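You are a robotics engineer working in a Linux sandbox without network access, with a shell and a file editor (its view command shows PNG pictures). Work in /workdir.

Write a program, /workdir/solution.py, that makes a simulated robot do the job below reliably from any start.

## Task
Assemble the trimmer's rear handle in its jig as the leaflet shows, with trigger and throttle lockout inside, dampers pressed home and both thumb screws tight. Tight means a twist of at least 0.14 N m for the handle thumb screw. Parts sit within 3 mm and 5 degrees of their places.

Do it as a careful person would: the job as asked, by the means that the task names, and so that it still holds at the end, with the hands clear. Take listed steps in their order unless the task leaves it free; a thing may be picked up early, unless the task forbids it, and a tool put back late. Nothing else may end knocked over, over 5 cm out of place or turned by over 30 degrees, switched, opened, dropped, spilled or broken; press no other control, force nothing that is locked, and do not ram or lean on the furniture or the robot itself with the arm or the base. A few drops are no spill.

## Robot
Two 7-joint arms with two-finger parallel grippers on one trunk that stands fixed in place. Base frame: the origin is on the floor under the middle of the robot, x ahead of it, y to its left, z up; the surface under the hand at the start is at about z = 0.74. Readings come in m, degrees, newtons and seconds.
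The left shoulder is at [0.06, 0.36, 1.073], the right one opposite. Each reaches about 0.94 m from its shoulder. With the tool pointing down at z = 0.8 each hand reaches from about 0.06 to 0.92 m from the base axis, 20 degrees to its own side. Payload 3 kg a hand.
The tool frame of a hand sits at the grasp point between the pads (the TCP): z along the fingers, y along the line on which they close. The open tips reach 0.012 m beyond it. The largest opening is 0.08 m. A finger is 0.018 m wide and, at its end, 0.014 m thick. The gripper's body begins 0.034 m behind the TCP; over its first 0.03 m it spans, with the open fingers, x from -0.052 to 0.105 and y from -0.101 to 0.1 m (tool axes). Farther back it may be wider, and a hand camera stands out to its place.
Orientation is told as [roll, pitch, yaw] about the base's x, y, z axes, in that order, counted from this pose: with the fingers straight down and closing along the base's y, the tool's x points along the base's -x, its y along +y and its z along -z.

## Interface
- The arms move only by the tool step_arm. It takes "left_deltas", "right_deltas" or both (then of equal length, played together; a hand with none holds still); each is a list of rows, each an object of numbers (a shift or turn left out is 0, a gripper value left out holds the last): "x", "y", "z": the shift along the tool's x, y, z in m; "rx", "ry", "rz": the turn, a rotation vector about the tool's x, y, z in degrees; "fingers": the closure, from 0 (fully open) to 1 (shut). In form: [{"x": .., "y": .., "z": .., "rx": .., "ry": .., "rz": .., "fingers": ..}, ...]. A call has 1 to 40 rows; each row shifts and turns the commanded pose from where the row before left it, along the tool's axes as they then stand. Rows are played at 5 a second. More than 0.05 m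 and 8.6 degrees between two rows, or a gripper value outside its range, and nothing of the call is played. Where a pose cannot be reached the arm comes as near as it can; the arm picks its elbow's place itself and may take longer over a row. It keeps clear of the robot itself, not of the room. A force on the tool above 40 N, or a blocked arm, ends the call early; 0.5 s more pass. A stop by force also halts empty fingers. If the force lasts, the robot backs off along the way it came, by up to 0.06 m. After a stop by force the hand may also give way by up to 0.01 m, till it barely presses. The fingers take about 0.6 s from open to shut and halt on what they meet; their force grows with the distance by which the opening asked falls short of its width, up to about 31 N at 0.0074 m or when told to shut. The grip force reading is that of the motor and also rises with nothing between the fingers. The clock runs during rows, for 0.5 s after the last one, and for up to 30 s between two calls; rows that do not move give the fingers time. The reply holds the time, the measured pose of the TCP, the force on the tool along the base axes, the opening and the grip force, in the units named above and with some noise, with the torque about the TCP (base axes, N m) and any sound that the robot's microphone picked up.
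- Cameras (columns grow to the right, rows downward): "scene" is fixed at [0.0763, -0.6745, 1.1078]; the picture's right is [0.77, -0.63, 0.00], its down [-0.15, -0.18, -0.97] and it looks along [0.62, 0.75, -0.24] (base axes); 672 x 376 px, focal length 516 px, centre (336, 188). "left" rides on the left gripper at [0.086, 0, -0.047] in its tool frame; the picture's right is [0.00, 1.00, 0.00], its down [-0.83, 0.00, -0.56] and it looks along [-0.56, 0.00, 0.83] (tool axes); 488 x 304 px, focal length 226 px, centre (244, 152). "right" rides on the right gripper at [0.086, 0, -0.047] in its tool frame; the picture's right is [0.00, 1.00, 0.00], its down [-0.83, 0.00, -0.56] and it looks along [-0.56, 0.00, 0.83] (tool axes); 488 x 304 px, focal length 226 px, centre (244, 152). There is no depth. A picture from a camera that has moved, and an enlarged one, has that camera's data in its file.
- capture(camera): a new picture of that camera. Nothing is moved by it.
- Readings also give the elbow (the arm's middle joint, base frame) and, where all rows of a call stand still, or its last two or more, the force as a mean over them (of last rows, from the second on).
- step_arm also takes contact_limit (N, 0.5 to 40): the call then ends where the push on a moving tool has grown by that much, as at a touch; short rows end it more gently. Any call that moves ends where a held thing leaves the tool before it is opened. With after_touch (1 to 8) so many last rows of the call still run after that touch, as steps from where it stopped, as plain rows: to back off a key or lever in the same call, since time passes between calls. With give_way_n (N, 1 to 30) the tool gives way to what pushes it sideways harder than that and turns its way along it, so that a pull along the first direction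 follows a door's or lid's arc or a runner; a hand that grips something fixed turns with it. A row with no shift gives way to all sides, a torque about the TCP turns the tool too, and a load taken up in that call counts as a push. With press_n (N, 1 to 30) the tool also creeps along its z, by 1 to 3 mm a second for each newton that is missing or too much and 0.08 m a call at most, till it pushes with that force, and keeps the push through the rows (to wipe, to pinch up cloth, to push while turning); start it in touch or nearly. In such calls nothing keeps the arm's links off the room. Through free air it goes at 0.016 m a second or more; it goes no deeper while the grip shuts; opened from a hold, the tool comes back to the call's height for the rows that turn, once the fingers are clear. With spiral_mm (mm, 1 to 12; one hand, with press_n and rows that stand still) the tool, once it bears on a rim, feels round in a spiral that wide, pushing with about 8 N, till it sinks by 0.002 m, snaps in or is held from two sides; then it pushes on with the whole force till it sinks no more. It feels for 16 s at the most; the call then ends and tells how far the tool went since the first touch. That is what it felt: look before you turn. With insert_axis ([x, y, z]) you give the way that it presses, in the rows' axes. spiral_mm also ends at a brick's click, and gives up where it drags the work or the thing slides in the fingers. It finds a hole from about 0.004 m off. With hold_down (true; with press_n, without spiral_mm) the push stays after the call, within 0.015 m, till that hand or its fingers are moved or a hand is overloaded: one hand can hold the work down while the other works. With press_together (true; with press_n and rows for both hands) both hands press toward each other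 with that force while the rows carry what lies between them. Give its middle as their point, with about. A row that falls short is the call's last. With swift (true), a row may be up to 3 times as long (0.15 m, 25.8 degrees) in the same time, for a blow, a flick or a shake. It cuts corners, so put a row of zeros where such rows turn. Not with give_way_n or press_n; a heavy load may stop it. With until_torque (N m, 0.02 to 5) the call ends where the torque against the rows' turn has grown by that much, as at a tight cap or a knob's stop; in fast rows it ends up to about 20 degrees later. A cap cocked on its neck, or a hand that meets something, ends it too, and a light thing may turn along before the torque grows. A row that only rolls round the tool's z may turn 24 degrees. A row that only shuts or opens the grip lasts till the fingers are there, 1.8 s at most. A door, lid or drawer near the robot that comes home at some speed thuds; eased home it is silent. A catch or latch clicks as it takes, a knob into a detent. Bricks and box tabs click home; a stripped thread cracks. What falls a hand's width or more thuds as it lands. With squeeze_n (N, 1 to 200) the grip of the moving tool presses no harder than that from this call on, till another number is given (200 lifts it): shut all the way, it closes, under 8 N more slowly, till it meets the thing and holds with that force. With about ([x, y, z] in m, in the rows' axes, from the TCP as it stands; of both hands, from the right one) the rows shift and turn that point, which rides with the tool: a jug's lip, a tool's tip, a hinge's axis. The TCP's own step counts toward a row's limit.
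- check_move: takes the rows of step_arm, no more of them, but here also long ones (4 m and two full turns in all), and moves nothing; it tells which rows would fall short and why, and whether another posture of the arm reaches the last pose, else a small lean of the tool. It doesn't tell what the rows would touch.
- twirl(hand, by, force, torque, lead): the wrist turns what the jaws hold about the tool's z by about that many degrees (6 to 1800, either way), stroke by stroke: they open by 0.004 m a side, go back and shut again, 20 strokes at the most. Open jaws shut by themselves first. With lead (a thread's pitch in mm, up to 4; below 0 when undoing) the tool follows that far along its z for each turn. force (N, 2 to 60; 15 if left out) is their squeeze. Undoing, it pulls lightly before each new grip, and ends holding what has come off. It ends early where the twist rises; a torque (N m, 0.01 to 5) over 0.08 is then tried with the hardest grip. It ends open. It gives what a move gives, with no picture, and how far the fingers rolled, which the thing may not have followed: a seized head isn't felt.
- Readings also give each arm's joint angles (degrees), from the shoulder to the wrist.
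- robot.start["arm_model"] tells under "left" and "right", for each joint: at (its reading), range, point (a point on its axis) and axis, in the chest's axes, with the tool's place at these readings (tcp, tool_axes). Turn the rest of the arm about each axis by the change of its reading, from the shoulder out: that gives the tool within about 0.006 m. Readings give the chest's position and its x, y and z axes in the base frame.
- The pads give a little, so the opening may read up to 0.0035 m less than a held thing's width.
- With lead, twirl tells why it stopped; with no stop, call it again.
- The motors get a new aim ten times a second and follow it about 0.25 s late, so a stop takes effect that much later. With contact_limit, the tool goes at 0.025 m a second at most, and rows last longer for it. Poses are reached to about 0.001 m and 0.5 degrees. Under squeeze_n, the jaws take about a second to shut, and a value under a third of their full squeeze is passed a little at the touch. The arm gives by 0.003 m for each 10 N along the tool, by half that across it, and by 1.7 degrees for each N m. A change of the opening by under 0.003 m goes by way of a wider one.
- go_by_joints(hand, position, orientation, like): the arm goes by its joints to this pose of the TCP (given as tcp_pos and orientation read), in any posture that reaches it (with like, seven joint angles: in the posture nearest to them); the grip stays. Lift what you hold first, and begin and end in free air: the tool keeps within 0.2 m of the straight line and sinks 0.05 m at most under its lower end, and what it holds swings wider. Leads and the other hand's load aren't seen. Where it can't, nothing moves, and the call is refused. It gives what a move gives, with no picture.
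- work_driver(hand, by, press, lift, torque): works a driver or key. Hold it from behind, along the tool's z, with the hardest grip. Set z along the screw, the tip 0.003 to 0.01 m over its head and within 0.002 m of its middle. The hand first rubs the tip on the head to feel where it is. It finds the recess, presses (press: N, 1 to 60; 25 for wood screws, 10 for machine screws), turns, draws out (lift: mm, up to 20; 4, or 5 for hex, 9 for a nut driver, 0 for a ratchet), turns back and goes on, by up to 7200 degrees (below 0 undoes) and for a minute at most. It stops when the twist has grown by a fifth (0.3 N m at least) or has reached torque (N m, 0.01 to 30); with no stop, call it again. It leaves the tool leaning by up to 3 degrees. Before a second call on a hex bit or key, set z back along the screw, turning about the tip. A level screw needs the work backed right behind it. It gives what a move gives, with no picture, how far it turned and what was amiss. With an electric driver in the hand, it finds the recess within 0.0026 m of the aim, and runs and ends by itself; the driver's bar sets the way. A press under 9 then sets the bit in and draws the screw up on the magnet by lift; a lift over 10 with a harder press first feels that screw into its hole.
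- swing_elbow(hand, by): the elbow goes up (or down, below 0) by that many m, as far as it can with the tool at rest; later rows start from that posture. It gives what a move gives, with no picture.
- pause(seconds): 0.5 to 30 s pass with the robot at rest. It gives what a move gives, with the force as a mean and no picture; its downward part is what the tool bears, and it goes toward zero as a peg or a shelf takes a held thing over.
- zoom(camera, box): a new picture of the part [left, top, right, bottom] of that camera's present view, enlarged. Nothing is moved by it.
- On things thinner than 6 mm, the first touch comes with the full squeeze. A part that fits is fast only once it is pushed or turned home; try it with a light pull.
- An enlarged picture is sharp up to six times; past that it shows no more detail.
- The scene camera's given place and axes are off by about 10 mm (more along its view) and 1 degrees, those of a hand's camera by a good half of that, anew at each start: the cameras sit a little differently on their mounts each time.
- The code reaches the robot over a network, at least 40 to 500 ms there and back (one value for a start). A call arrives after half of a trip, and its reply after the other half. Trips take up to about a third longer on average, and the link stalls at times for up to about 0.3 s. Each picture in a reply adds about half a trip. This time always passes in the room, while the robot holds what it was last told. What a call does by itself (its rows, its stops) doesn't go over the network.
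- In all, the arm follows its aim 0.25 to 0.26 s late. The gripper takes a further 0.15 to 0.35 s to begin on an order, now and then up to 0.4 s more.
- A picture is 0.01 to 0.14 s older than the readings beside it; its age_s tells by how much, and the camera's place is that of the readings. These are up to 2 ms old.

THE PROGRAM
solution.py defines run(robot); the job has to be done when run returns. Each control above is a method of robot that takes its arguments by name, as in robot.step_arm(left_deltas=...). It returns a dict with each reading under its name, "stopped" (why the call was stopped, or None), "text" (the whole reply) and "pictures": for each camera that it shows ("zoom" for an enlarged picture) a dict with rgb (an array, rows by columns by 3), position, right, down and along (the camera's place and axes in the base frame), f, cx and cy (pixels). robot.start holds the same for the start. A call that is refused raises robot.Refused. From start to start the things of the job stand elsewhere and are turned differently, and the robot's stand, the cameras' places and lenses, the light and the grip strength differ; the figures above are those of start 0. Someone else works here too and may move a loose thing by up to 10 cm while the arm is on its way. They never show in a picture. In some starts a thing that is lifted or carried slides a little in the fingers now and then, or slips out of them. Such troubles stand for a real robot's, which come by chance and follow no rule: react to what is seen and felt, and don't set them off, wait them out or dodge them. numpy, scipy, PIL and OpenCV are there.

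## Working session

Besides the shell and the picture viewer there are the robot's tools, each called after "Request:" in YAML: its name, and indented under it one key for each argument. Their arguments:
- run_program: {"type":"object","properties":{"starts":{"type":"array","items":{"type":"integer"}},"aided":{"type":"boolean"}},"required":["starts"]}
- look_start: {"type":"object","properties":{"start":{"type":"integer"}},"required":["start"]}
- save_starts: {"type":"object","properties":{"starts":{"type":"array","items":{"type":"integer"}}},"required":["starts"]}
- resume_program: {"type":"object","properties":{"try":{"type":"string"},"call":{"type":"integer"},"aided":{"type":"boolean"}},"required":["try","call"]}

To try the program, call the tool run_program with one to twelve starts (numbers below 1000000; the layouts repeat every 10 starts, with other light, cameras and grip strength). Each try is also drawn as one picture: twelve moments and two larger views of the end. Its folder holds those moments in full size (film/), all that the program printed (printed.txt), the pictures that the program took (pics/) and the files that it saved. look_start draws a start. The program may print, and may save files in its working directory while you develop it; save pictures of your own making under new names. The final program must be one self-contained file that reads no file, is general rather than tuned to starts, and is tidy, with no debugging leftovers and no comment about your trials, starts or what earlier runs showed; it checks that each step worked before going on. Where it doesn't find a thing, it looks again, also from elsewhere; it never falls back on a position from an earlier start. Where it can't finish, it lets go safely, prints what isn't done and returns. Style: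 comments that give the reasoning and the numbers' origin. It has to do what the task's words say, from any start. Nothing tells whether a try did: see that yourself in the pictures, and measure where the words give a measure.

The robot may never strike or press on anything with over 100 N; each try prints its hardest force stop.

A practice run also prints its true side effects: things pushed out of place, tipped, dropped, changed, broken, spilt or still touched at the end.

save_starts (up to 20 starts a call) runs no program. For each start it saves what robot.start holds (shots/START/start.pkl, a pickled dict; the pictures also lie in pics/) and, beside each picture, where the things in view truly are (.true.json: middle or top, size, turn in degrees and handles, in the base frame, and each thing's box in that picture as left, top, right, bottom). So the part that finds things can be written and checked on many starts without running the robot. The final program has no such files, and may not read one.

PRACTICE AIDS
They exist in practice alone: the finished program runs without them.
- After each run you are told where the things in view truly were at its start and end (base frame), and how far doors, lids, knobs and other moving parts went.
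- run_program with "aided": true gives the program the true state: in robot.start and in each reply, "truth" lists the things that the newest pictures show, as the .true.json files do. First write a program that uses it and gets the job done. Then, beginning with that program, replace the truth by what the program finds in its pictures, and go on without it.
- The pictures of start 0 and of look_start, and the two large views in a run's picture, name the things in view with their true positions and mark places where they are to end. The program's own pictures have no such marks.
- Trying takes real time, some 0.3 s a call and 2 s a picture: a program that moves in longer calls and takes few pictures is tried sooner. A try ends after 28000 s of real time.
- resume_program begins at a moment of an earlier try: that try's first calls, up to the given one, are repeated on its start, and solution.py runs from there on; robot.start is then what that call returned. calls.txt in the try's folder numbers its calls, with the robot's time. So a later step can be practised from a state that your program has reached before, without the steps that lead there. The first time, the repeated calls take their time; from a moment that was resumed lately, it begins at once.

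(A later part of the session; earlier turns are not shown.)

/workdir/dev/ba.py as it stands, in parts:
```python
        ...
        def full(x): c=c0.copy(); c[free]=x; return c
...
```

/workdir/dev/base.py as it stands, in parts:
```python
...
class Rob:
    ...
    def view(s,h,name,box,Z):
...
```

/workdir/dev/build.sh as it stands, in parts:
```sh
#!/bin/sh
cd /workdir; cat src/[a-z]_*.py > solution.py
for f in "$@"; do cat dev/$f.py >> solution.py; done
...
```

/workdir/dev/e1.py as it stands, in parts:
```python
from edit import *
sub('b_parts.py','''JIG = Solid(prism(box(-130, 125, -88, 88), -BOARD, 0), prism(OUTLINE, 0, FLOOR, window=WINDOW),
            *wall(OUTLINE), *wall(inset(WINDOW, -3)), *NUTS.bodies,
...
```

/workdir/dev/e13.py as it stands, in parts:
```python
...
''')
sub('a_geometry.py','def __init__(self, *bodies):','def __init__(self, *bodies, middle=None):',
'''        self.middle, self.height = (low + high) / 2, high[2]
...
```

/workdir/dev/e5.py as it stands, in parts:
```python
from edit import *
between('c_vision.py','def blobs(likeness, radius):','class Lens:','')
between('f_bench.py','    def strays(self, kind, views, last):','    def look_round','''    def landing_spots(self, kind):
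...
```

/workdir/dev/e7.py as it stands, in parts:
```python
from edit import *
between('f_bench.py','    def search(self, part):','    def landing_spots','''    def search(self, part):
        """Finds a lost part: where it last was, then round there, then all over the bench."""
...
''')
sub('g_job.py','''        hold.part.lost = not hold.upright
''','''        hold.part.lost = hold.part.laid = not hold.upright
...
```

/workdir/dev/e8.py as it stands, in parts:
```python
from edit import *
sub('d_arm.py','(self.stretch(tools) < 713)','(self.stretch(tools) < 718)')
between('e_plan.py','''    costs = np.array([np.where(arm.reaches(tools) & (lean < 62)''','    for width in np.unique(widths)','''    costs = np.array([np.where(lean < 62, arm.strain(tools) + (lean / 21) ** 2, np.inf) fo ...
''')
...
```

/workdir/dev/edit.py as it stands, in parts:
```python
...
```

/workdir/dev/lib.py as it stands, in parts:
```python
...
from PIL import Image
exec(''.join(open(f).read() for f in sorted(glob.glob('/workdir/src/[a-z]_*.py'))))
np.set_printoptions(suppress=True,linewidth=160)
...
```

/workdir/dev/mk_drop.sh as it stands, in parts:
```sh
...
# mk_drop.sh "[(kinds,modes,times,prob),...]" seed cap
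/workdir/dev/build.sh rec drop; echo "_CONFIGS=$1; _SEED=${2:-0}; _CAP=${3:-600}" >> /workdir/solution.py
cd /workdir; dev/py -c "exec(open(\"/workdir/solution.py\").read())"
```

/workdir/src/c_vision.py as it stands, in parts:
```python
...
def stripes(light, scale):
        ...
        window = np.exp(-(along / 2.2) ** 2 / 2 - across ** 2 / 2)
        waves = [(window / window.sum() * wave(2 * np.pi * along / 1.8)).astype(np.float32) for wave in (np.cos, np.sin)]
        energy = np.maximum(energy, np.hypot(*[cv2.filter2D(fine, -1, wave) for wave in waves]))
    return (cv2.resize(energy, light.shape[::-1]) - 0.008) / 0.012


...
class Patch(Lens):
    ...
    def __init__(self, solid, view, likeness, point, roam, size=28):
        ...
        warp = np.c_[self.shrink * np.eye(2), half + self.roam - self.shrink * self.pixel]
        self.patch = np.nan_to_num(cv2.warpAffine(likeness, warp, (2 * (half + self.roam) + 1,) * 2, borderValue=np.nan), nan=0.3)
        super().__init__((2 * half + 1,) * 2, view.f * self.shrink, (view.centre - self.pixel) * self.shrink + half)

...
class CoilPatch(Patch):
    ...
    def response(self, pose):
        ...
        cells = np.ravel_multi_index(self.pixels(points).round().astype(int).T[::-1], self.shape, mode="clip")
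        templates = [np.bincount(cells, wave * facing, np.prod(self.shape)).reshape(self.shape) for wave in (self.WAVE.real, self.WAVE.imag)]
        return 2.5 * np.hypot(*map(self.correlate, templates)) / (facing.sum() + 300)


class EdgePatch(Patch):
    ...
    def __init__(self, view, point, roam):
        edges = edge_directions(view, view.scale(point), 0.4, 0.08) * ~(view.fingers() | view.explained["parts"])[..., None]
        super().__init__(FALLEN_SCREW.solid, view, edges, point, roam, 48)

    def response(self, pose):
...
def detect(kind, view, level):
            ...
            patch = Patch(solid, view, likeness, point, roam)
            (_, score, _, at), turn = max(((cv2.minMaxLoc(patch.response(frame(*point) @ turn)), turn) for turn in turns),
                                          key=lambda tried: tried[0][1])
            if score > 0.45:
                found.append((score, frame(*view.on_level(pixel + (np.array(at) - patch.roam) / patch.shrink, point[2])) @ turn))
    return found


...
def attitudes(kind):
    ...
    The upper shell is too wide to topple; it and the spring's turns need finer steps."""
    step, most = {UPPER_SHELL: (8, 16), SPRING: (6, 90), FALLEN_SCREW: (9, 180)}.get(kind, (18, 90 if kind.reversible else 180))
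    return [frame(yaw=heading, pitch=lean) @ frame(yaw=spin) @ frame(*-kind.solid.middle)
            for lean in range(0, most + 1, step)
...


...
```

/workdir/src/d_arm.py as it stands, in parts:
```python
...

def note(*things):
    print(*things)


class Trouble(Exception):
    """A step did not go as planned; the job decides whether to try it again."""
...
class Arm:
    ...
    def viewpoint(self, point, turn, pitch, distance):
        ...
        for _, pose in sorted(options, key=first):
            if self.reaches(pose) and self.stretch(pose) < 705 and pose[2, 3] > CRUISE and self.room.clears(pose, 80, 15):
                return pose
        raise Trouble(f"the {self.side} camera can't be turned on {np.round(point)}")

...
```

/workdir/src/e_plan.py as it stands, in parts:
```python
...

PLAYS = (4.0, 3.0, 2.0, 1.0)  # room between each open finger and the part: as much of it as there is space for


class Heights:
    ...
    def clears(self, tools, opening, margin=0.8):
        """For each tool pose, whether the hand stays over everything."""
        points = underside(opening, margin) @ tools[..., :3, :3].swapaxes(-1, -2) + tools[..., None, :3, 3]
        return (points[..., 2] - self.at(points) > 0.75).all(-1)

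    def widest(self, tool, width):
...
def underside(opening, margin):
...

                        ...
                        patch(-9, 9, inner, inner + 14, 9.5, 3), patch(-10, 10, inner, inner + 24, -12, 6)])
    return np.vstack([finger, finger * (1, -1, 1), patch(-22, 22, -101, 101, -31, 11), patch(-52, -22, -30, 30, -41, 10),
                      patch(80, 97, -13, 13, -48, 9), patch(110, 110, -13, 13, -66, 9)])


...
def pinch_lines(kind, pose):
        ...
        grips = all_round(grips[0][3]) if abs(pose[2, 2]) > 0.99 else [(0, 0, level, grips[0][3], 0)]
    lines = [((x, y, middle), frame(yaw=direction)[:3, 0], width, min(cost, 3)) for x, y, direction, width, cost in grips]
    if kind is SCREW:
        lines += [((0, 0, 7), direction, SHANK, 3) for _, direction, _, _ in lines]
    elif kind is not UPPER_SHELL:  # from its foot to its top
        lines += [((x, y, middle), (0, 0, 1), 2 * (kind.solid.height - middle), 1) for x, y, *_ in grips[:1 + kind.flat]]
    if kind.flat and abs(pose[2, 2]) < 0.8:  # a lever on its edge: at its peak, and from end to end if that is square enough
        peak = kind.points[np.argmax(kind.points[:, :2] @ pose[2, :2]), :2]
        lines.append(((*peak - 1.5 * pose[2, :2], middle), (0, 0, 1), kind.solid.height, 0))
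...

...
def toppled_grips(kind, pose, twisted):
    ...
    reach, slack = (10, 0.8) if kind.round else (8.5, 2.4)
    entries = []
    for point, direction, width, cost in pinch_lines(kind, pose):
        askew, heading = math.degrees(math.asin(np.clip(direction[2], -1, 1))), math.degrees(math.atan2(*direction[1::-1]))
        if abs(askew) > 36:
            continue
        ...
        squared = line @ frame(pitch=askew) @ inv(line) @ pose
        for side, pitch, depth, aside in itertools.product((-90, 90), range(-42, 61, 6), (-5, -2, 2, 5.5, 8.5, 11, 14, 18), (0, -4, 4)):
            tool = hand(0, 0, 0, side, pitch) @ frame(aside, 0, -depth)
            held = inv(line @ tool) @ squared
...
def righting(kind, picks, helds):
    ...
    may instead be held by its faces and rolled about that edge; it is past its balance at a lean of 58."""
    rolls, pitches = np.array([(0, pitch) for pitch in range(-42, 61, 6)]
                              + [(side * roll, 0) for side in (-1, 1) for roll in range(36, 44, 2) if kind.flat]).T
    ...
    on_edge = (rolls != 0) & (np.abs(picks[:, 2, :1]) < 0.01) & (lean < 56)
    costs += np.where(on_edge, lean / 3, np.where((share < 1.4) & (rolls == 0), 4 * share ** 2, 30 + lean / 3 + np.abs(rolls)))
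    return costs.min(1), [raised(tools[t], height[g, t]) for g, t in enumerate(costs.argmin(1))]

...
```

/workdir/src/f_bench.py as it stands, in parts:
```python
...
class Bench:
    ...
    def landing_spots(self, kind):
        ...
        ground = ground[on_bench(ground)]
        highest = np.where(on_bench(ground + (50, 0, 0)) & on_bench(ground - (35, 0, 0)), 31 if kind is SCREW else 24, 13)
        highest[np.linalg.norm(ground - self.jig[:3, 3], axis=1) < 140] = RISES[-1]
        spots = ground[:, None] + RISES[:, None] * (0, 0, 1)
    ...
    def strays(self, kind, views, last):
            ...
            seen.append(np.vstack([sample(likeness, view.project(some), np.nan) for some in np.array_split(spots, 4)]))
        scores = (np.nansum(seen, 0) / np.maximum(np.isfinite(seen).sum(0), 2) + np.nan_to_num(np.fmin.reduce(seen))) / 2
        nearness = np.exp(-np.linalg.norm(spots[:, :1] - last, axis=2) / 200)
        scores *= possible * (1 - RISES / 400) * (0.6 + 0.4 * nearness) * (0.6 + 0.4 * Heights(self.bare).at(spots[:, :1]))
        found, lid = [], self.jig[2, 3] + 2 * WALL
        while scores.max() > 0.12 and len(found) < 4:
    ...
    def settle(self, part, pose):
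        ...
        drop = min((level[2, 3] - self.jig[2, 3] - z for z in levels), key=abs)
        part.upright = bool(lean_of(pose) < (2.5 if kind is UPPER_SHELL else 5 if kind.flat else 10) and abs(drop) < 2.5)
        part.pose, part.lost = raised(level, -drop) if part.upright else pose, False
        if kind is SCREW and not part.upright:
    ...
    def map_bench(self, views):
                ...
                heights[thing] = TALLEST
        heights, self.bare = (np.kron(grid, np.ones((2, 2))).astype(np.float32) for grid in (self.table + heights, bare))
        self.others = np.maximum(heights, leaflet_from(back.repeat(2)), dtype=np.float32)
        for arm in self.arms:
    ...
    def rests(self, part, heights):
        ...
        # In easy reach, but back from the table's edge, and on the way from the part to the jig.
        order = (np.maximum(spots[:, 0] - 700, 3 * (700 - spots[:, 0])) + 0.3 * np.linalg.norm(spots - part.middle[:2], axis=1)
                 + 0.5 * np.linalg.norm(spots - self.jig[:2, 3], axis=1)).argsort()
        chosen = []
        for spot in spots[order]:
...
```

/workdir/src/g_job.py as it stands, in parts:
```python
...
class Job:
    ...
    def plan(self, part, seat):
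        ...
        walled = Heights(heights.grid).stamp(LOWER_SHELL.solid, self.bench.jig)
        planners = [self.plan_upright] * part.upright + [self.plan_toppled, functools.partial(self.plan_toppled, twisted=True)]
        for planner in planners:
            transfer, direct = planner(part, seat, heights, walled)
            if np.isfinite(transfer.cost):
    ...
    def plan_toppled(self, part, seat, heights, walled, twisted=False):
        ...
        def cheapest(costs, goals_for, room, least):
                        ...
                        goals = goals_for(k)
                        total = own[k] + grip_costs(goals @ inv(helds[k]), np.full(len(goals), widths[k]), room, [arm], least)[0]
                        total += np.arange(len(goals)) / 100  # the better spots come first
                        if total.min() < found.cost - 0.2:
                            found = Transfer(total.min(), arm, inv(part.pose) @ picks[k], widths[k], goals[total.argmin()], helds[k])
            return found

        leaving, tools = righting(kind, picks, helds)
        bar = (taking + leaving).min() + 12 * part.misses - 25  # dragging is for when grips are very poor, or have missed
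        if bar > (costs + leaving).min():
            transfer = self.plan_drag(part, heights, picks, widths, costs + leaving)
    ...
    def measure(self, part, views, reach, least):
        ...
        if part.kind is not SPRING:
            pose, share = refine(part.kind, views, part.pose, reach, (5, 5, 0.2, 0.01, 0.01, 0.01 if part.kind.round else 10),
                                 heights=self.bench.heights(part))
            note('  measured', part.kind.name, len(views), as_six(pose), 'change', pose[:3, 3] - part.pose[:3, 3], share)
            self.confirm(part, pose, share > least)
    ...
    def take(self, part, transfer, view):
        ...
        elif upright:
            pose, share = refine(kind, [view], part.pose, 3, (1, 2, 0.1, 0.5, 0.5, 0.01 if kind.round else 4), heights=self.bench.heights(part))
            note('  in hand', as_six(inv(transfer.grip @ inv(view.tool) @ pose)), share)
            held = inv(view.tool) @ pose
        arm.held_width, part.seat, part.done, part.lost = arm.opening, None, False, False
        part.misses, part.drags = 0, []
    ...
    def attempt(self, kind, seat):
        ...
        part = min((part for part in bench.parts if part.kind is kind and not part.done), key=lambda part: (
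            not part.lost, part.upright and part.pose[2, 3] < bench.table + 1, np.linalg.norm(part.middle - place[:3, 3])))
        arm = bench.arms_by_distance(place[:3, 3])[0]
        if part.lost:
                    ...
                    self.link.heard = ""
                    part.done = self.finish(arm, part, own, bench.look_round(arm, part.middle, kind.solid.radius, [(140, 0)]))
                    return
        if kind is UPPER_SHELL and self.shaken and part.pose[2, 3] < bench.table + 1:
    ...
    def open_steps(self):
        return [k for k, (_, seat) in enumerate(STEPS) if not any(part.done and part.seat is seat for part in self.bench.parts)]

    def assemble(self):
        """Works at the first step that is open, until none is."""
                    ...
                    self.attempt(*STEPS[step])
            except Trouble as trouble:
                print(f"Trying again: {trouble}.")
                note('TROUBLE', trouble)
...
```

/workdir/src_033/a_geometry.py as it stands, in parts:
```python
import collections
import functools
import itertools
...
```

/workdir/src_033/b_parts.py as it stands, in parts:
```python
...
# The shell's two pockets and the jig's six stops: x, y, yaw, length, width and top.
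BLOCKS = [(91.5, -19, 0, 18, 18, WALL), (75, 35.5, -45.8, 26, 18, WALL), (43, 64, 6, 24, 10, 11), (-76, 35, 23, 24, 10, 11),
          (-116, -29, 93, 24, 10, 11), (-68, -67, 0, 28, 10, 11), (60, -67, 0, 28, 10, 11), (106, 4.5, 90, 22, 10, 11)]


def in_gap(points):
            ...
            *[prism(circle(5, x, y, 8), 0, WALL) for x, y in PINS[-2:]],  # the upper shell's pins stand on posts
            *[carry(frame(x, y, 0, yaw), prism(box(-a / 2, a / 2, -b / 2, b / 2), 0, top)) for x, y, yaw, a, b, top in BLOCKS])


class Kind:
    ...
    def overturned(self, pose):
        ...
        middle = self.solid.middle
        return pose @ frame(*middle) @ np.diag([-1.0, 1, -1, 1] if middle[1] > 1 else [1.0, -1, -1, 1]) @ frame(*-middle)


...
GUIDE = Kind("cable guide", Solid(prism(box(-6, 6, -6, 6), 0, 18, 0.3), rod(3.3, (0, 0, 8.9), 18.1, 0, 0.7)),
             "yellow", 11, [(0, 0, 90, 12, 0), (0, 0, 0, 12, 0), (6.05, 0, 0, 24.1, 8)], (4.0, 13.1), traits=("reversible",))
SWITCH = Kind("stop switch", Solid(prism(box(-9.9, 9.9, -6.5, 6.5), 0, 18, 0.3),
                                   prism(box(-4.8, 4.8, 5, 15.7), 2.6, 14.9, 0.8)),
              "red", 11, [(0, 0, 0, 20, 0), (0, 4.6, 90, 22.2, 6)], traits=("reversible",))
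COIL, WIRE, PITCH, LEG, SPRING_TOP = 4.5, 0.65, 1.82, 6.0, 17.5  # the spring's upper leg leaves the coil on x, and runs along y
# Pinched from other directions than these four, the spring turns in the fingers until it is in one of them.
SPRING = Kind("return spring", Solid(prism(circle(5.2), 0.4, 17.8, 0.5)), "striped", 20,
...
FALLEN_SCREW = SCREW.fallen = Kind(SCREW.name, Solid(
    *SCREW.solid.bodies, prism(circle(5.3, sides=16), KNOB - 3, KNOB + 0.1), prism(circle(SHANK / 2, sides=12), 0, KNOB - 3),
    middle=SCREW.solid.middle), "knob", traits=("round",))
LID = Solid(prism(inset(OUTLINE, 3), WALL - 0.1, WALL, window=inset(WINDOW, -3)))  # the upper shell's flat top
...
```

```bash
cd /workdir/dev; cat > e9.py <<'EOF'
from edit import *
sub('a_geometry.py','import collections\n','''"""Assembles the trimmer's rear handle in its jig, in the leaflet's order.

The hand cameras survey the bench, and are calibrated on the lower shell. Then, part by part: a close
look, a grip that also suits the seat (or a detour over the table), a look at the part in the fingers,
insertion by touch, and a look at it in its seat. A part that has been moved or has slipped out is
looked for, stood up again if it has toppled, and fitted. The thumb screws are turned in to a torque.

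Lengths are in mm and angles in degrees. Poses are 4 x 4 matrices, in the base frame unless told otherwise.
"""
import collections
''')
sub('b_parts.py','''BLOCKS = [(91.5, -19, 0, 18, 18, WALL), (75, 35.5, -45.8, 26, 18, WALL), (43, 64, 6, 24, 10, 11), (-76, 35, 23, 24, 10, 11),
          (-116, -29, 93, 24, 10, 11), (-68, -67, 0, 28, 10, 11), (60, -67, 0, 28, 10, 11), (106, 4.5, 90, 22, 10, 11)]
''','''BLOCKS = [(91.5, -19, 0, 18, 18, WALL), (75, 35.5, -45.8, 26, 18, WALL),
          (43, 64, 6, 24, 10, 11), (-76, 35, 23, 24, 10, 11), (-116, -29, 93, 24, 10, 11),
          (-68, -67, 0, 28, 10, 11), (60, -67, 0, 28, 10, 11), (106, 4.5, 90, 22, 10, 11)]
''',''', 0, top)) for x, y, yaw, a, b, top in BLOCKS])''',''', 0, top))
              for x, y, yaw, a, b, top in BLOCKS])''',
'''        return pose @ frame(*middle) @ np.diag([-1.0, 1, -1, 1] if middle[1] > 1 else [1.0, -1, -1, 1]) @ frame(*-middle)
''','''        half_turn = np.diag([-1.0, 1, -1, 1] if middle[1] > 1 else [1.0, -1, -1, 1])
        return pose @ frame(*middle) @ half_turn @ frame(*-middle)
''','''(4.0, 13.1), traits=("reversible",))''','''(4.0, 13.1),
             traits=("reversible",))''',
'''COIL, WIRE, PITCH, LEG, SPRING_TOP = 4.5, 0.65, 1.82, 6.0, 17.5  # the spring's upper leg leaves the coil on x, and runs along y
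''','''# The spring's radii, pitch, leg length and height. Its upper leg leaves the coil on x, and runs along y.
COIL, WIRE, PITCH, LEG, SPRING_TOP = 4.5, 0.65, 1.82, 6.0, 17.5
''','''    *SCREW.solid.bodies, prism(circle(5.3, sides=16), KNOB - 3, KNOB + 0.1), prism(circle(SHANK / 2, sides=12), 0, KNOB - 3),
    middle=SCREW.solid.middle), "knob", traits=("round",))''','''    *SCREW.solid.bodies, prism(circle(5.3, sides=16), KNOB - 3, KNOB + 0.1),
    prism(circle(SHANK / 2, sides=12), 0, KNOB - 3), middle=SCREW.solid.middle), "knob", traits=("round",))''')
sub('c_vision.py','''        waves = [(window / window.sum() * wave(2 * np.pi * along / 1.8)).astype(np.float32) for wave in (np.cos, np.sin)]
''','''        waves = [np.float32(window / window.sum() * wave(2 * np.pi * along / 1.8)) for wave in (np.cos, np.sin)]
''','''        self.patch = np.nan_to_num(cv2.warpAffine(likeness, warp, (2 * (half + self.roam) + 1,) * 2, borderValue=np.nan), nan=0.3)
''','''        patch = cv2.warpAffine(likeness, warp, (2 * (half + self.roam) + 1,) * 2, borderValue=np.nan)
        self.patch = np.nan_to_num(patch, nan=0.3)  # what is hidden may or may not be the part
''','''.reshape(self.shape) for wave in (self.WAVE.real, self.WAVE.imag)]''','''.reshape(self.shape)
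                     for wave in (self.WAVE.real, self.WAVE.imag)]''',
'''        edges = edge_directions(view, view.scale(point), 0.4, 0.08) * ~(view.fingers() | view.explained["parts"])[..., None]
''','''        edges = edge_directions(view, view.scale(point), 0.4, 0.08)
        edges[view.fingers() | view.explained["parts"]] = 0
''','''            (_, score, _, at), turn = max(((cv2.minMaxLoc(patch.response(frame(*point) @ turn)), turn) for turn in turns),
                                          key=lambda tried: tried[0][1])
''','''            peaks = [(cv2.minMaxLoc(patch.response(frame(*point) @ turn)), turn) for turn in turns]
            (_, score, _, at), turn = max(peaks, key=lambda peak: peak[0][1])
''','''                found.append((score, frame(*view.on_level(pixel + (np.array(at) - patch.roam) / patch.shrink, point[2])) @ turn))
''','''                middle = view.on_level(pixel + (np.array(at) - patch.roam) / patch.shrink, point[2])
                found.append((score, frame(*middle) @ turn))
''','''    step, most = {UPPER_SHELL: (8, 16), SPRING: (6, 90), FALLEN_SCREW: (9, 180)}.get(kind, (18, 90 if kind.reversible else 180))
''','''    finer = {UPPER_SHELL: (8, 16), SPRING: (6, 90), FALLEN_SCREW: (9, 180)}
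    step, most = finer.get(kind, (18, 90 if kind.reversible else 180))
''')
sub('d_arm.py','''            if self.reaches(pose) and self.stretch(pose) < 705 and pose[2, 3] > CRUISE and self.room.clears(pose, 80, 15):
''','''            if (self.reaches(pose) and self.stretch(pose) < 705
                    and pose[2, 3] > CRUISE and self.room.clears(pose, 80, 15)):
''')
sub('e_plan.py','''    return np.vstack([finger, finger * (1, -1, 1), patch(-22, 22, -101, 101, -31, 11), patch(-52, -22, -30, 30, -41, 10),
                      patch(80, 97, -13, 13, -48, 9), patch(110, 110, -13, 13, -66, 9)])
''','''    body = [patch(-22, 22, -101, 101, -31, 11), patch(-52, -22, -30, 30, -41, 10)]
    camera = [patch(80, 97, -13, 13, -48, 9), patch(110, 110, -13, 13, -66, 9)]
    return np.vstack([finger, finger * (1, -1, 1), *body, *camera])
''','''    lines = [((x, y, middle), frame(yaw=direction)[:3, 0], width, min(cost, 3)) for x, y, direction, width, cost in grips]
''','''    lines = [((x, y, middle), frame(yaw=yaw)[:3, 0], width, min(cost, 3)) for x, y, yaw, width, cost in grips]
''','''        lines += [((x, y, middle), (0, 0, 1), 2 * (kind.solid.height - middle), 1) for x, y, *_ in grips[:1 + kind.flat]]
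    if kind.flat and abs(pose[2, 2]) < 0.8:  # a lever on its edge: at its peak, and from end to end if that is square enough
''','''        length = 2 * (kind.solid.height - middle)
        lines += [((x, y, middle), (0, 0, 1), length, 1) for x, y, *_ in grips[:1 + kind.flat]]
    if kind.flat and abs(pose[2, 2]) < 0.8:  # a lever on its edge: at its peak, and from end to end if that is square
''','''        askew, heading = math.degrees(math.asin(np.clip(direction[2], -1, 1))), math.degrees(math.atan2(*direction[1::-1]))
''','''        askew, heading = np.degrees([math.asin(np.clip(direction[2], -1, 1)), math.atan2(direction[1], direction[0])])
''','''        for side, pitch, depth, aside in itertools.product((-90, 90), range(-42, 61, 6), (-5, -2, 2, 5.5, 8.5, 11, 14, 18), (0, -4, 4)):
''','''        for side, pitch, depth, aside in itertools.product((-90, 90), PITCHES, depths, (0, -4, 4)):
''','''    entries = []
    for point, direction''','''    entries, depths = [], (-5, -2, 2, 5.5, 8.5, 11, 14, 18)  # how far beyond the TCP the line may lie
    for point, direction''','''[(0, pitch) for pitch in range(-42, 61, 6)]''','''[(0, pitch) for pitch in PITCHES]''',
'''as much of it as there is space for
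''','''as much of it as there is space for
PITCHES = range(-42, 61, 6)  # beyond these the camera or the gripper's body would be lower than the fingertips
''','''    costs += np.where(on_edge, lean / 3, np.where((share < 1.4) & (rolls == 0), 4 * share ** 2, 30 + lean / 3 + np.abs(rolls)))
''','''    falls_upright = (rolls == 0) & (share < 1.4)
    costs += np.select([on_edge, falls_upright], [lean / 3, 4 * share ** 2], 30 + lean / 3 + np.abs(rolls))
''')
sub('f_bench.py','''        highest = np.where(on_bench(ground + (50, 0, 0)) & on_bench(ground - (35, 0, 0)), 31 if kind is SCREW else 24, 13)
''','''        inner = on_bench(ground + (50, 0, 0)) & on_bench(ground - (35, 0, 0))
        highest = np.where(inner, 31 if kind is SCREW else 24, 13)
''','''        scores = (np.nansum(seen, 0) / np.maximum(np.isfinite(seen).sum(0), 2) + np.nan_to_num(np.fmin.reduce(seen))) / 2
        nearness = np.exp(-np.linalg.norm(spots[:, :1] - last, axis=2) / 200)
        scores *= possible * (1 - RISES / 400) * (0.6 + 0.4 * nearness) * (0.6 + 0.4 * Heights(self.bare).at(spots[:, :1]))
''','''        mean, least = np.nansum(seen, 0) / np.isfinite(seen).sum(0).clip(2), np.nan_to_num(np.fmin.reduce(seen))
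        near, bare = np.exp(-np.linalg.norm(spots[:, :1] - last, axis=2) / 200), Heights(self.bare).at(spots[:, :1])
        scores = possible * (mean + least) / 2 * (1 - RISES / 400) * (0.6 + 0.4 * near) * (0.6 + 0.4 * bare)
''','''        part.upright = bool(lean_of(pose) < (2.5 if kind is UPPER_SHELL else 5 if kind.flat else 10) and abs(drop) < 2.5)
''','''        doubt = 2.5 if kind is UPPER_SHELL else 5 if kind.flat else 10  # the wider the part, the surer its lean
        part.upright = bool(lean_of(pose) < doubt and abs(drop) < 2.5)
''','''        heights, self.bare = (np.kron(grid, np.ones((2, 2))).astype(np.float32) for grid in (self.table + heights, bare))
''','''        heights, self.bare = (np.float32(np.kron(grid, np.ones((2, 2)))) for grid in (self.table + heights, bare))
''','''        order = (np.maximum(spots[:, 0] - 700, 3 * (700 - spots[:, 0])) + 0.3 * np.linalg.norm(spots - part.middle[:2], axis=1)
''','''        order = (np.maximum(spots[:, 0] - 700, 3 * (700 - spots[:, 0]))
                 + 0.3 * np.linalg.norm(spots - part.middle[:2], axis=1)
''')
sub('g_job.py','''        planners = [self.plan_upright] * part.upright + [self.plan_toppled, functools.partial(self.plan_toppled, twisted=True)]
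        for planner in planners:
''','''        planners = [self.plan_upright, self.plan_toppled, functools.partial(self.plan_toppled, twisted=True)]
        for planner in planners[0 if part.upright else 1:]:
''','''                        total = own[k] + grip_costs(goals @ inv(helds[k]), np.full(len(goals), widths[k]), room, [arm], least)[0]
                        total += np.arange(len(goals)) / 100  # the better spots come first
                        if total.min() < found.cost - 0.2:
                            found = Transfer(total.min(), arm, inv(part.pose) @ picks[k], widths[k], goals[total.argmin()], helds[k])
''','''                        there = grip_costs(goals @ inv(helds[k]), np.full(len(goals), widths[k]), room, [arm], least)
                        total = own[k] + there[0] + np.arange(len(goals)) / 100  # the better spots come first
                        if total.min() < found.cost - 0.2:
                            grip = inv(part.pose) @ picks[k]
                            found = Transfer(total.min(), arm, grip, widths[k], goals[total.argmin()], helds[k])
''','''        bar = (taking + leaving).min() + 12 * part.misses - 25  # dragging is for when grips are very poor, or have missed
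''','''        bar = (taking + leaving).min() + 12 * part.misses - 25  # dragging is for very poor grips, or after misses
''','''            pose, share = refine(part.kind, views, part.pose, reach, (5, 5, 0.2, 0.01, 0.01, 0.01 if part.kind.round else 10),
                                 heights=self.bench.heights(part))
''','''            spread = (5, 5, 0.2, 0.01, 0.01, 0.01 if part.kind.round else 10)
            pose, share = refine(part.kind, views, part.pose, reach, spread, heights=self.bench.heights(part))
''','''            pose, share = refine(kind, [view], part.pose, 3, (1, 2, 0.1, 0.5, 0.5, 0.01 if kind.round else 4), heights=self.bench.heights(part))
            note('  in hand', as_six(inv(transfer.grip @ inv(view.tool) @ pose)), share)
            held = inv(view.tool) @ pose
''','''            spread = (1, 2, 0.1, 0.5, 0.5, 0.01 if kind.round else 4)
            held = inv(view.tool) @ refine(kind, [view], part.pose, 3, spread, heights=self.bench.heights(part))[0]
            note('  in hand', as_six(inv(transfer.grip @ held)))
''','''            not part.lost, part.upright and part.pose[2, 3] < bench.table + 1, np.linalg.norm(part.middle - place[:3, 3])))
''','''            not part.lost, part.upright and part.pose[2, 3] < bench.table + 1, math.dist(part.middle, place[:3, 3])))
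''','''                    part.done = self.finish(arm, part, own, bench.look_round(arm, part.middle, kind.solid.radius, [(140, 0)]))
''','''                    views = bench.look_round(arm, part.middle, kind.solid.radius, [(140, 0)])
                    part.done = self.finish(arm, part, own, views)
''','''        return [k for k, (_, seat) in enumerate(STEPS) if not any(part.done and part.seat is seat for part in self.bench.parts)]
''','''        return [k for k, (_, seat) in enumerate(STEPS)
                if not any(part.done and part.seat is seat for part in self.bench.parts)]
''','''            except Trouble as trouble:
                print(f"Trying again: {trouble}.")''','''            except (Trouble, ValueError, cv2.error) as trouble:  # the last two where a picture gives nothing to fit
                print(f"Trying again: {trouble}.")''')
EOF
./py e9.py; cat > final.py <<'EOF'
import glob,re,ast
s=''.join(open(f).read() for f in sorted(glob.glob('/workdir/src/[a-z]_*.py')))
s=s.replace('def note(*things):\n    print(*things)\n\n\n','')
s=re.sub(r'^ *note\(.*\n','',s,flags=re.M)
assert 'note(' not in s
open('/workdir/solution.py','w').write(s)
t=ast.parse(s)
print(len(s.splitlines()),'lines; long:',[i+1 for i,l in enumerate(s.splitlines()) if len(l)>120])
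loads={n.id for n in ast.walk(t) if isinstance(n,ast.Name) and isinstance(n.ctx,ast.Load)}|{n.attr for n in ast.walk(t) if isinstance(n,ast.Attribute) and isinstance(n.ctx,ast.Load)}
for n in ast.walk(t):
    if isinstance(n,(ast.FunctionDef,ast.ClassDef)) and n.name not in loads and n.name[0]!='_': print('unused def',n.name)
    if isinstance(n,ast.Attribute) and n.attr not in loads: print('unused attr',n.attr)
    if isinstance(n,ast.Name) and n.id not in loads and n.id!='_': print('unused name',n.id)
    if isinstance(n,ast.FunctionDef):
        L={m.id for m in ast.walk(n) if isinstance(m,ast.Name) and isinstance(m.ctx,ast.Load)}
        for v in {m.id for m in ast.walk(n) if isinstance(m,ast.Name)}|{a.arg for a in n.args.args}:
            if v not in L and v not in('_',): print('unused in',n.name,v)
EOF
./py final.py; ./py t50.py 035_start37:131 034_start34:160 | cut -c1-150; ./py t59.py 034_start36 | cut -c1-120; ./build.sh rec
```

```text
2172 lines; long: []
unused def run
unused in __init__ self
unused in __init__ self
== 035_start37:131
  settled return spring False [ 951.67136553 -293.59273105  745.71832879] 88.0 -3.678634472689396
plan return spring right via [ 701. -371.] lean 172 cost 36.492345671822285 pitch 48.00000000000001 -36.0 yaw -180.0 grip [-9.72521719  0.         -0.
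    0.7 s
== 034_start34:160
  settled thumb screw False [ 825.        -230.         744.2936246] 180.0 32.99999999999784
plan thumb screw right via [ 722. -230.] lean 102 cost 15.649893662882553 pitch 48.00000000000001 -29.999999999999993 yaw -119.99999999999999 grip [2.
    2.5 s
034_start36 111  screw [ 755. -181.  763.] rank 0 [-8. -9.  7.] [0.67, 0.44, 0.27, 0.2]
034_start36 141  screw [ 705. -341.  751.] rank 0 [-8. 11. -6.] [0.78, 0.26, 0.26, 0.24]
034_start36 172  screw [ 693. -321.  751.] rank 0 [ 7. -9. -6.] [0.81, 0.24, 0.24, 0.24]
034_start36 241  screw [715. -89. 797.] rank 0 [ 0. -6.  0.] [0.4, 0.35, 0.35, 0.28]
2251 solution.py
```

```bash
cd /workdir/dev; cat > e10.py <<'EOF'
from edit import *
sub('e_plan.py','''        """For each tool pose, whether the hand stays over everything."""
''','''        """For each tool pose, whether the hand stays over everything."""
        if len(tools) > 500:  # in halves, to save memory
            return np.hstack([self.clears(half, opening, margin) for half in np.array_split(tools, 2)])
''')
EOF
./py e10.py; /usr/bin/time -f %MKB ./py t50.py 034_start34:160 2>&1 | cut -c1-150; ./build.sh rec
```

```text
bash: line 53: /usr/bin/time: No such file or directory
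2253 solution.py
```

Request:
run_program:
  starts: [44,45,46,47,48,49,50]
  aided: true

```text
start 44: the program ran to its end; ended at 1007 s after 446 calls; force stops 0; side effects: none; picture: runs/036_start44/film.png
truly, at the start (base frame, m): upper handle shell middle [0.839, 0.283, 0.747], turned -169.0 degrees; throttle trigger middle [0.653, 0.173, 0.749], turned -119.0 degrees; throttle lockout lever middle [0.796, 0.14, 0.749], turned -27.0 degrees; return spring middle [0.723, 0.144, 0.749], turned -117.0 degrees; stop switch middle [0.698, -0.256, 0.749], turned 88.0 degrees; throttle cable guide middle [0.654, -0.165, 0.749], turned 50.0 degrees; vibration damper middle [0.659, -0.385, 0.749], turned -53.0 degrees; vibration damper middle [0.619, -0.381, 0.749], turned -60.0 degrees; handle thumb screw middle [0.788, -0.251, 0.757], turned 168.0 degrees; handle thumb screw middle [0.798, -0.435, 0.757], turned -45.0 degrees; line eyelet middle [0.665, -0.46, 0.75], turned -90.0 degrees; lower handle shell middle [0.769, -0.049, 0.763], turned -90.0 degrees
truly, at the end (base frame, m): upper handle shell middle [0.769, -0.049, 0.773], turned -90.0 degrees; throttle trigger middle [0.79, -0.082, 0.765], turned -90.0 degrees; throttle lockout lever middle [0.809, -0.032, 0.765], turned -89.0 degrees; return spring middle [0.799, -0.054, 0.765], turned -89.0 degrees; stop switch middle [0.81, -0.134, 0.765], turned -135.0 degrees; throttle cable guide middle [0.751, -0.152, 0.765], turned -90.0 degrees; handle thumb screw middle [0.751, -0.119, 0.777], turned -32.0 degrees; handle thumb screw middle [0.735, 0.041, 0.777], turned 76.0 degrees; line eyelet middle [0.665, -0.535, 0.75], turned -84.0 degrees; line eyelet middle [0.665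, -0.46, 0.75], turned -90.0 degrees; cracked pulley middle [0.795, 0.645, 0.756], turned -90.0 degrees; line head housing middle [0.795, -0.53, 0.761], turned -80.0 degrees; scrap tray middle [0.81, 0.81, 0.754], turned -90.0 degrees; friction plate middle [0.905, 0.645, 0.747], turned -90.0 degrees
Trying again: the thumb screw isn't where it was.
Trying again: the part has slipped out of the fingers.
The handle is assembled and both thumb screws are tight.
calls 446 cpu 30.6
MB 499

start 45: the program ran to its end; ended at 1234 s after 484 calls; force stops 1, the hardest at 40 N; side effects: none; picture: runs/036_start45/film.png
truly, at the start (base frame, m): upper handle shell middle [0.768, 0.311, 0.747], turned -72.0 degrees; throttle trigger middle [0.596, 0.16, 0.749], turned 31.0 degrees; throttle lockout lever middle [0.623, 0.263, 0.749], turned 103.0 degrees; return spring middle [0.884, 0.062, 0.749], turned 138.0 degrees; stop switch middle [0.756, -0.295, 0.749], turned 113.0 degrees; throttle cable guide middle [0.634, -0.336, 0.749], turned -173.0 degrees; vibration damper middle [0.915, -0.29, 0.749], turned 17.0 degrees; vibration damper middle [0.791, -0.194, 0.749], turned 148.0 degrees; handle thumb screw middle [0.695, -0.274, 0.757], turned 46.0 degrees; handle thumb screw middle [0.758, -0.145, 0.757], turned 47.0 degrees; line eyelet middle [0.665, -0.41, 0.75], turned -90.0 degrees; line eyelet middle [0.665, -0.485, 0.75], turned -84.0 degrees; screw block middle [0.85, -0.25, 0.753], turned -90.0 degrees; lower handle shell middle [0.769, 0.001, 0.763], turned -90.0 degrees
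truly, at the end (base frame, m): upper handle shell middle [0.769, 0.001, 0.773], turned -90.0 degrees; throttle trigger middle [0.789, -0.033, 0.765], turned -89.0 degrees; throttle lockout lever middle [0.808, 0.017, 0.765], turned -92.0 degrees; return spring middle [0.798, -0.005, 0.765], turned -90.0 degrees; vibration damper middle [0.727, -0.084, 0.766], turned -70.0 degrees; vibration damper middle [0.774, -0.084, 0.766], turned -110.0 degrees; handle thumb screw middle [0.736, 0.092, 0.777], turned 104.0 degrees; handle thumb screw middle [0.751, -0.069, 0.777], turned -155.0 degrees; feed spring middle [0.67, -0.59, 0.747], turned -90.0 degrees; line eyelet middle [0.665, -0.485, 0.75], turned -84.0 degrees; line eyelet middle [0.665, -0.41, 0.75], turned -90.0 degrees; cracked pulley middle [0.795, 0.695, 0.756], turned -90.0 degrees; line head housing middle [0.795, -0.48, 0.761], turned -80.0 degrees; scrap tray middle [0.81, 0.86, 0.754], turned -90.0 degrees; friction plate middle [0.905, 0.695, 0.747], turned -90.0 degrees
Trying again: the right arm stopped in row 2 (right hand): the force on the tool passed its limit at 40 N (the readings are from after the stop); the commanded pose is now the measured one.
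Trying again: the thumb screw isn't where it was.
Trying again: the thumb screw isn't where it was.
The handle is assembled and both thumb screws are tight.
calls 484 cpu 49.3
MB 533

start 46: the program ran to its end; ended at 1134 s after 547 calls; force stops 0; side effects: none; picture: runs/036_start46/film.png
truly, at the start (base frame, m): upper handle shell middle [0.873, 0.179, 0.747], turned -89.0 degrees; throttle trigger middle [0.67, 0.058, 0.749], turned 178.0 degrees; throttle lockout lever middle [0.669, 0.195, 0.749], turned 164.0 degrees; return spring middle [0.772, -0.385, 0.749], turned -124.0 degrees; stop switch middle [0.585, -0.512, 0.749], turned 105.0 degrees; throttle cable guide middle [0.609, -0.079, 0.749], turned -29.0 degrees; vibration damper middle [0.711, -0.4, 0.749], turned 109.0 degrees; vibration damper middle [0.627, -0.266, 0.749], turned 169.0 degrees; handle thumb screw middle [0.792, -0.307, 0.757], turned -16.0 degrees; handle thumb screw middle [0.639, -0.191, 0.757], turned -108.0 degrees; line eyelet middle [0.665, -0.56, 0.75], turned -90.0 degrees; lower handle shell middle [0.769, -0.149, 0.763], turned -90.0 degrees
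truly, at the end (base frame, m): upper handle shell middle [0.77, -0.15, 0.773], turned -90.0 degrees; throttle trigger middle [0.789, -0.184, 0.765], turned -88.0 degrees; throttle lockout lever middle [0.808, -0.133, 0.765], turned -92.0 degrees; return spring middle [0.799, -0.155, 0.765], turned -89.0 degrees; throttle cable guide middle [0.751, -0.253, 0.765], turned -90.0 degrees; vibration damper middle [0.727, -0.235, 0.766], turned 122.0 degrees; vibration damper middle [0.774, -0.235, 0.766], turned -164.0 degrees; handle thumb screw middle [0.751, -0.22, 0.777], turned 0.0 degrees; handle thumb screw middle [0.736, -0.059, 0.777], turned 94.0 degrees; line eyelet middle [0.665, -0.56, 0.75], turned -90.0 degrees; line head housing middle [0.795, -0.63, 0.761], turned -80.0 degrees; cracked pulley middle [0.795, 0.545, 0.756], turned -90.0 degrees; scrap tray middle [0.81, 0.71, 0.754], turned -90.0 degrees; screw block middle [0.85, -0.4, 0.753], turned -90.0 degrees; friction plate middle [0.905, 0.545, 0.747], turned -90.0 degrees
Trying again: the part has slipped out of the fingers.
Trying again: the part has slipped out of the fingers.
Trying again: the return spring isn't where it was.
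The handle is assembled and both thumb screws are tight.
calls 547 cpu 38.3
MB 410

start 47: the program ran to its end; ended at 1023 s after 528 calls; force stops 0; side effects: none; picture: runs/036_start47/film.png
truly, at the start (base frame, m): upper handle shell middle [0.888, 0.109, 0.747], turned -110.0 degrees; throttle trigger middle [0.641, -0.01, 0.749], turned 13.0 degrees; throttle lockout lever middle [0.734, 0.067, 0.749], turned -114.0 degrees; return spring middle [0.904, -0.338, 0.749], turned -150.0 degrees; stop switch middle [0.594, -0.318, 0.749], turned -180.0 degrees; throttle cable guide middle [0.604, -0.43, 0.749], turned 66.0 degrees; vibration damper middle [0.661, -0.544, 0.749], turned -75.0 degrees; vibration damper middle [0.628, -0.183, 0.749], turned -154.0 degrees; handle thumb screw middle [0.796, -0.37, 0.757], turned -125.0 degrees; handle thumb screw middle [0.675, -0.445, 0.757], turned 97.0 degrees; line eyelet middle [0.665, -0.61, 0.75], turned -90.0 degrees; line eyelet middle [0.665, -0.685, 0.75], turned -84.0 degrees; lower handle shell middle [0.769, -0.199, 0.763], turned -90.0 degrees
truly, at the end (base frame, m): upper handle shell middle [0.769, -0.199, 0.773], turned -90.0 degrees; throttle trigger middle [0.79, -0.233, 0.765], turned -90.0 degrees; throttle lockout lever middle [0.81, -0.182, 0.765], turned -89.0 degrees; return spring middle [0.799, -0.204, 0.765], turned -89.0 degrees; stop switch middle [0.81, -0.284, 0.765], turned -136.0 degrees; throttle cable guide middle [0.751, -0.302, 0.765], turned -90.0 degrees; vibration damper middle [0.774, -0.285, 0.766], turned 159.0 degrees; handle thumb screw middle [0.751, -0.269, 0.777], turned 35.0 degrees; handle thumb screw middle [0.736, -0.108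, 0.777], turned 147.0 degrees; line eyelet middle [0.665, -0.61, 0.75], turned -90.0 degrees; line eyelet middle [0.665, -0.685, 0.75], turned -84.0 degrees; feed spring middle [0.67, -0.79, 0.747], turned -90.0 degrees; line head housing middle [0.795, -0.68, 0.761], turned -80.0 degrees; scrap tray middle [0.81, 0.66, 0.754], turned -90.0 degrees; cracked pulley middle [0.795, 0.495, 0.756], turned -90.0 degrees; screw block middle [0.85, -0.45, 0.753], turned -90.0 degrees
The handle is assembled and both thumb screws are tight.
calls 528 cpu 34.1
MB 404

start 48: the program ran to its end; ended at 812 s after 573 calls; force stops 0; side effects: none; picture: runs/036_start48/film.png
truly, at the start (base frame, m): upper handle shell middle [0.886, 0.216, 0.747], turned 162.0 degrees; throttle trigger middle [0.621, -0.034, 0.749], turned 49.0 degrees; throttle lockout lever middle [0.643, 0.22, 0.749], turned 9.0 degrees; return spring middle [0.888, 0.084, 0.749], turned -93.0 degrees; stop switch middle [0.807, -0.447, 0.749], turned -161.0 degrees; throttle cable guide middle [0.681, -0.249, 0.749], turned 154.0 degrees; vibration damper middle [0.771, -0.297, 0.749], turned 70.0 degrees; vibration damper middle [0.608, -0.203, 0.749], turned 8.0 degrees; handle thumb screw middle [0.597, -0.306, 0.757], turned 25.0 degrees; handle thumb screw middle [0.57, -0.151, 0.757], turned -26.0 degrees; line eyelet middle [0.665, -0.51, 0.75], turned -90.0 degrees; lower handle shell middle [0.769, -0.099, 0.763], turned -90.0 degrees; line eyelet middle [0.665, -0.585, 0.75], turned -84.0 degrees
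truly, at the end (base frame, m): upper handle shell middle [0.886, 0.216, 0.747], turned 162.0 degrees; throttle trigger middle [0.788, -0.131, 0.765], turned -90.0 degrees; throttle lockout lever middle [0.808, -0.081, 0.765], turned -89.0 degrees; return spring middle [0.798, -0.103, 0.765], turned -89.0 degrees; stop switch middle [0.809, -0.183, 0.765], turned -136.0 degrees; throttle cable guide middle [0.75, -0.201, 0.765], turned -89.0 degrees; vibration damper middle [0.772, -0.183, 0.766], turned -141.0 degrees; vibration damper middle [0.725, -0.183, 0.766], turned 14.0 degrees; handle thumb screw middle [0.597, -0.306, 0.757], turned 25.0 degrees; handle thumb screw middle [0.57, -0.151, 0.757], turned -26.0 degrees; line eyelet middle [0.665, -0.585, 0.75], turned -84.0 degrees; feed spring middle [0.67, -0.69, 0.747], turned -90.0 degrees; line eyelet middle [0.665, -0.51, 0.75], turned -90.0 degrees; line head housing middle [0.795, -0.58, 0.761], turned -80.0 degrees; cracked pulley middle [0.795, 0.595, 0.756], turned -90.0 degrees; scrap tray middle [0.81, 0.76, 0.754], turned -90.0 degrees
Trying again: the lower shell isn't seen.
Stopped: the upper shell is nowhere to be seen. Not done: upper shell, thumb screw, thumb screw.
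calls 573 cpu 63.0
MB 413

start 49: the program ran to its end; ended at 1083 s after 561 calls; force stops 0; side effects: none; picture: runs/036_start49/film.png
truly, at the start (base frame, m): upper handle shell middle [0.823, 0.169, 0.747], turned -92.0 degrees; throttle trigger middle [0.653, 0.227, 0.749], turned -167.0 degrees; throttle lockout lever middle [0.595, -0.01, 0.749], turned -55.0 degrees; return spring middle [0.687, 0.097, 0.749], turned -144.0 degrees; stop switch middle [0.664, -0.277, 0.749], turned -21.0 degrees; throttle cable guide middle [0.569, -0.281, 0.749], turned 86.0 degrees; vibration damper middle [0.642, -0.13, 0.749], turned 103.0 degrees; vibration damper middle [0.641, -0.36, 0.749], turned 160.0 degrees; handle thumb screw middle [0.703, -0.352, 0.757], turned -94.0 degrees; handle thumb screw middle [0.669, -0.183, 0.757], turned -113.0 degrees; lower handle shell middle [0.769, -0.099, 0.763], turned -90.0 degrees
truly, at the end (base frame, m): upper handle shell middle [0.769, -0.099, 0.773], turned -90.0 degrees; throttle trigger middle [0.79, -0.132, 0.765], turned -89.0 degrees; throttle lockout lever middle [0.81, -0.081, 0.765], turned -89.0 degrees; return spring middle [0.799, -0.104, 0.765], turned -89.0 degrees; stop switch middle [0.81, -0.183, 0.765], turned -136.0 degrees; throttle cable guide middle [0.751, -0.202, 0.765], turned -90.0 degrees; vibration damper middle [0.774, -0.184, 0.766], turned -116.0 degrees; handle thumb screw middle [0.736, -0.008, 0.777], turned 24.0 degrees; handle thumb screw middle [0.751, -0.169, 0.777], turned -5.0 degrees; line eyelet middle [0.665, -0.585, 0.75], turned -84.0 degrees; feed spring middle [0.67, -0.69, 0.747], turned -90.0 degrees; line eyelet middle [0.665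, -0.51, 0.75], turned -90.0 degrees; line head housing middle [0.795, -0.58, 0.761], turned -80.0 degrees; cracked pulley middle [0.795, 0.595, 0.756], turned -90.0 degrees; scrap tray middle [0.81, 0.76, 0.754], turned -90.0 degrees; friction plate middle [0.905, 0.595, 0.747], turned -90.0 degrees
Trying again: the part has slipped out of the fingers.
Trying again: the cable guide isn't where it was.
Trying again: the part has slipped out of the fingers.
The handle is assembled and both thumb screws are tight.
calls 561 cpu 31.2
MB 278

start 50: the program ran to its end; ended at 907 s after 393 calls; force stops 0; side effects: none; picture: runs/036_start50/film.png
truly, at the start (base frame, m): upper handle shell middle [0.823, 0.277, 0.747], turned 61.0 degrees; throttle trigger middle [0.604, 0.191, 0.749], turned 40.0 degrees; throttle lockout lever middle [0.582, 0.339, 0.749], turned 49.0 degrees; return spring middle [0.758, -0.198, 0.749], turned 31.0 degrees; stop switch middle [0.83, -0.155, 0.749], turned -46.0 degrees; throttle cable guide middle [0.629, -0.225, 0.749], turned -140.0 degrees; vibration damper middle [0.671, -0.248, 0.749], turned 23.0 degrees; vibration damper middle [0.722, -0.23, 0.749], turned 90.0 degrees; handle thumb screw middle [0.899, -0.304, 0.757], turned -135.0 degrees; handle thumb screw middle [0.893, -0.139, 0.757], turned 56.0 degrees; line eyelet middle [0.665, -0.41, 0.75], turned -90.0 degrees; lower handle shell middle [0.769, 0.001, 0.763], turned -90.0 degrees
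truly, at the end (base frame, m): upper handle shell middle [0.769, 0.001, 0.773], turned -90.0 degrees; throttle trigger middle [0.789, -0.032, 0.765], turned -88.0 degrees; throttle lockout lever middle [0.807, 0.018, 0.765], turned -92.0 degrees; return spring middle [0.798, -0.004, 0.765], turned -90.0 degrees; stop switch middle [0.81, -0.084, 0.765], turned -136.0 degrees; throttle cable guide middle [0.751, -0.102, 0.765], turned -90.0 degrees; vibration damper middle [0.727, -0.084, 0.766], turned 23.0 degrees; vibration damper middle [0.774, -0.084, 0.766], turned -135.0 degrees; handle thumb screw middle [0.735, 0.092, 0.777], turned -155.0 degrees; handle thumb screw middle [0.751, -0.069, 0.777], turned 26.0 degrees; feed spring middle [0.67, -0.59, 0.747], turned -90.0 degrees; line eyelet middle [0.665, -0.485, 0.75], turned -84.0 degrees; line eyelet middle [0.665, -0.41, 0.75], turned -90.0 degrees; cracked pulley middle [0.795, 0.695, 0.756], turned -90.0 degrees; scrap tray middle [0.81, 0.86, 0.754], turned -90.0 degrees; friction plate middle [0.905, 0.695, 0.747], turned -90.0 degrees
The handle is assembled and both thumb screws are tight.
calls 393 cpu 15.2
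MB 279
```

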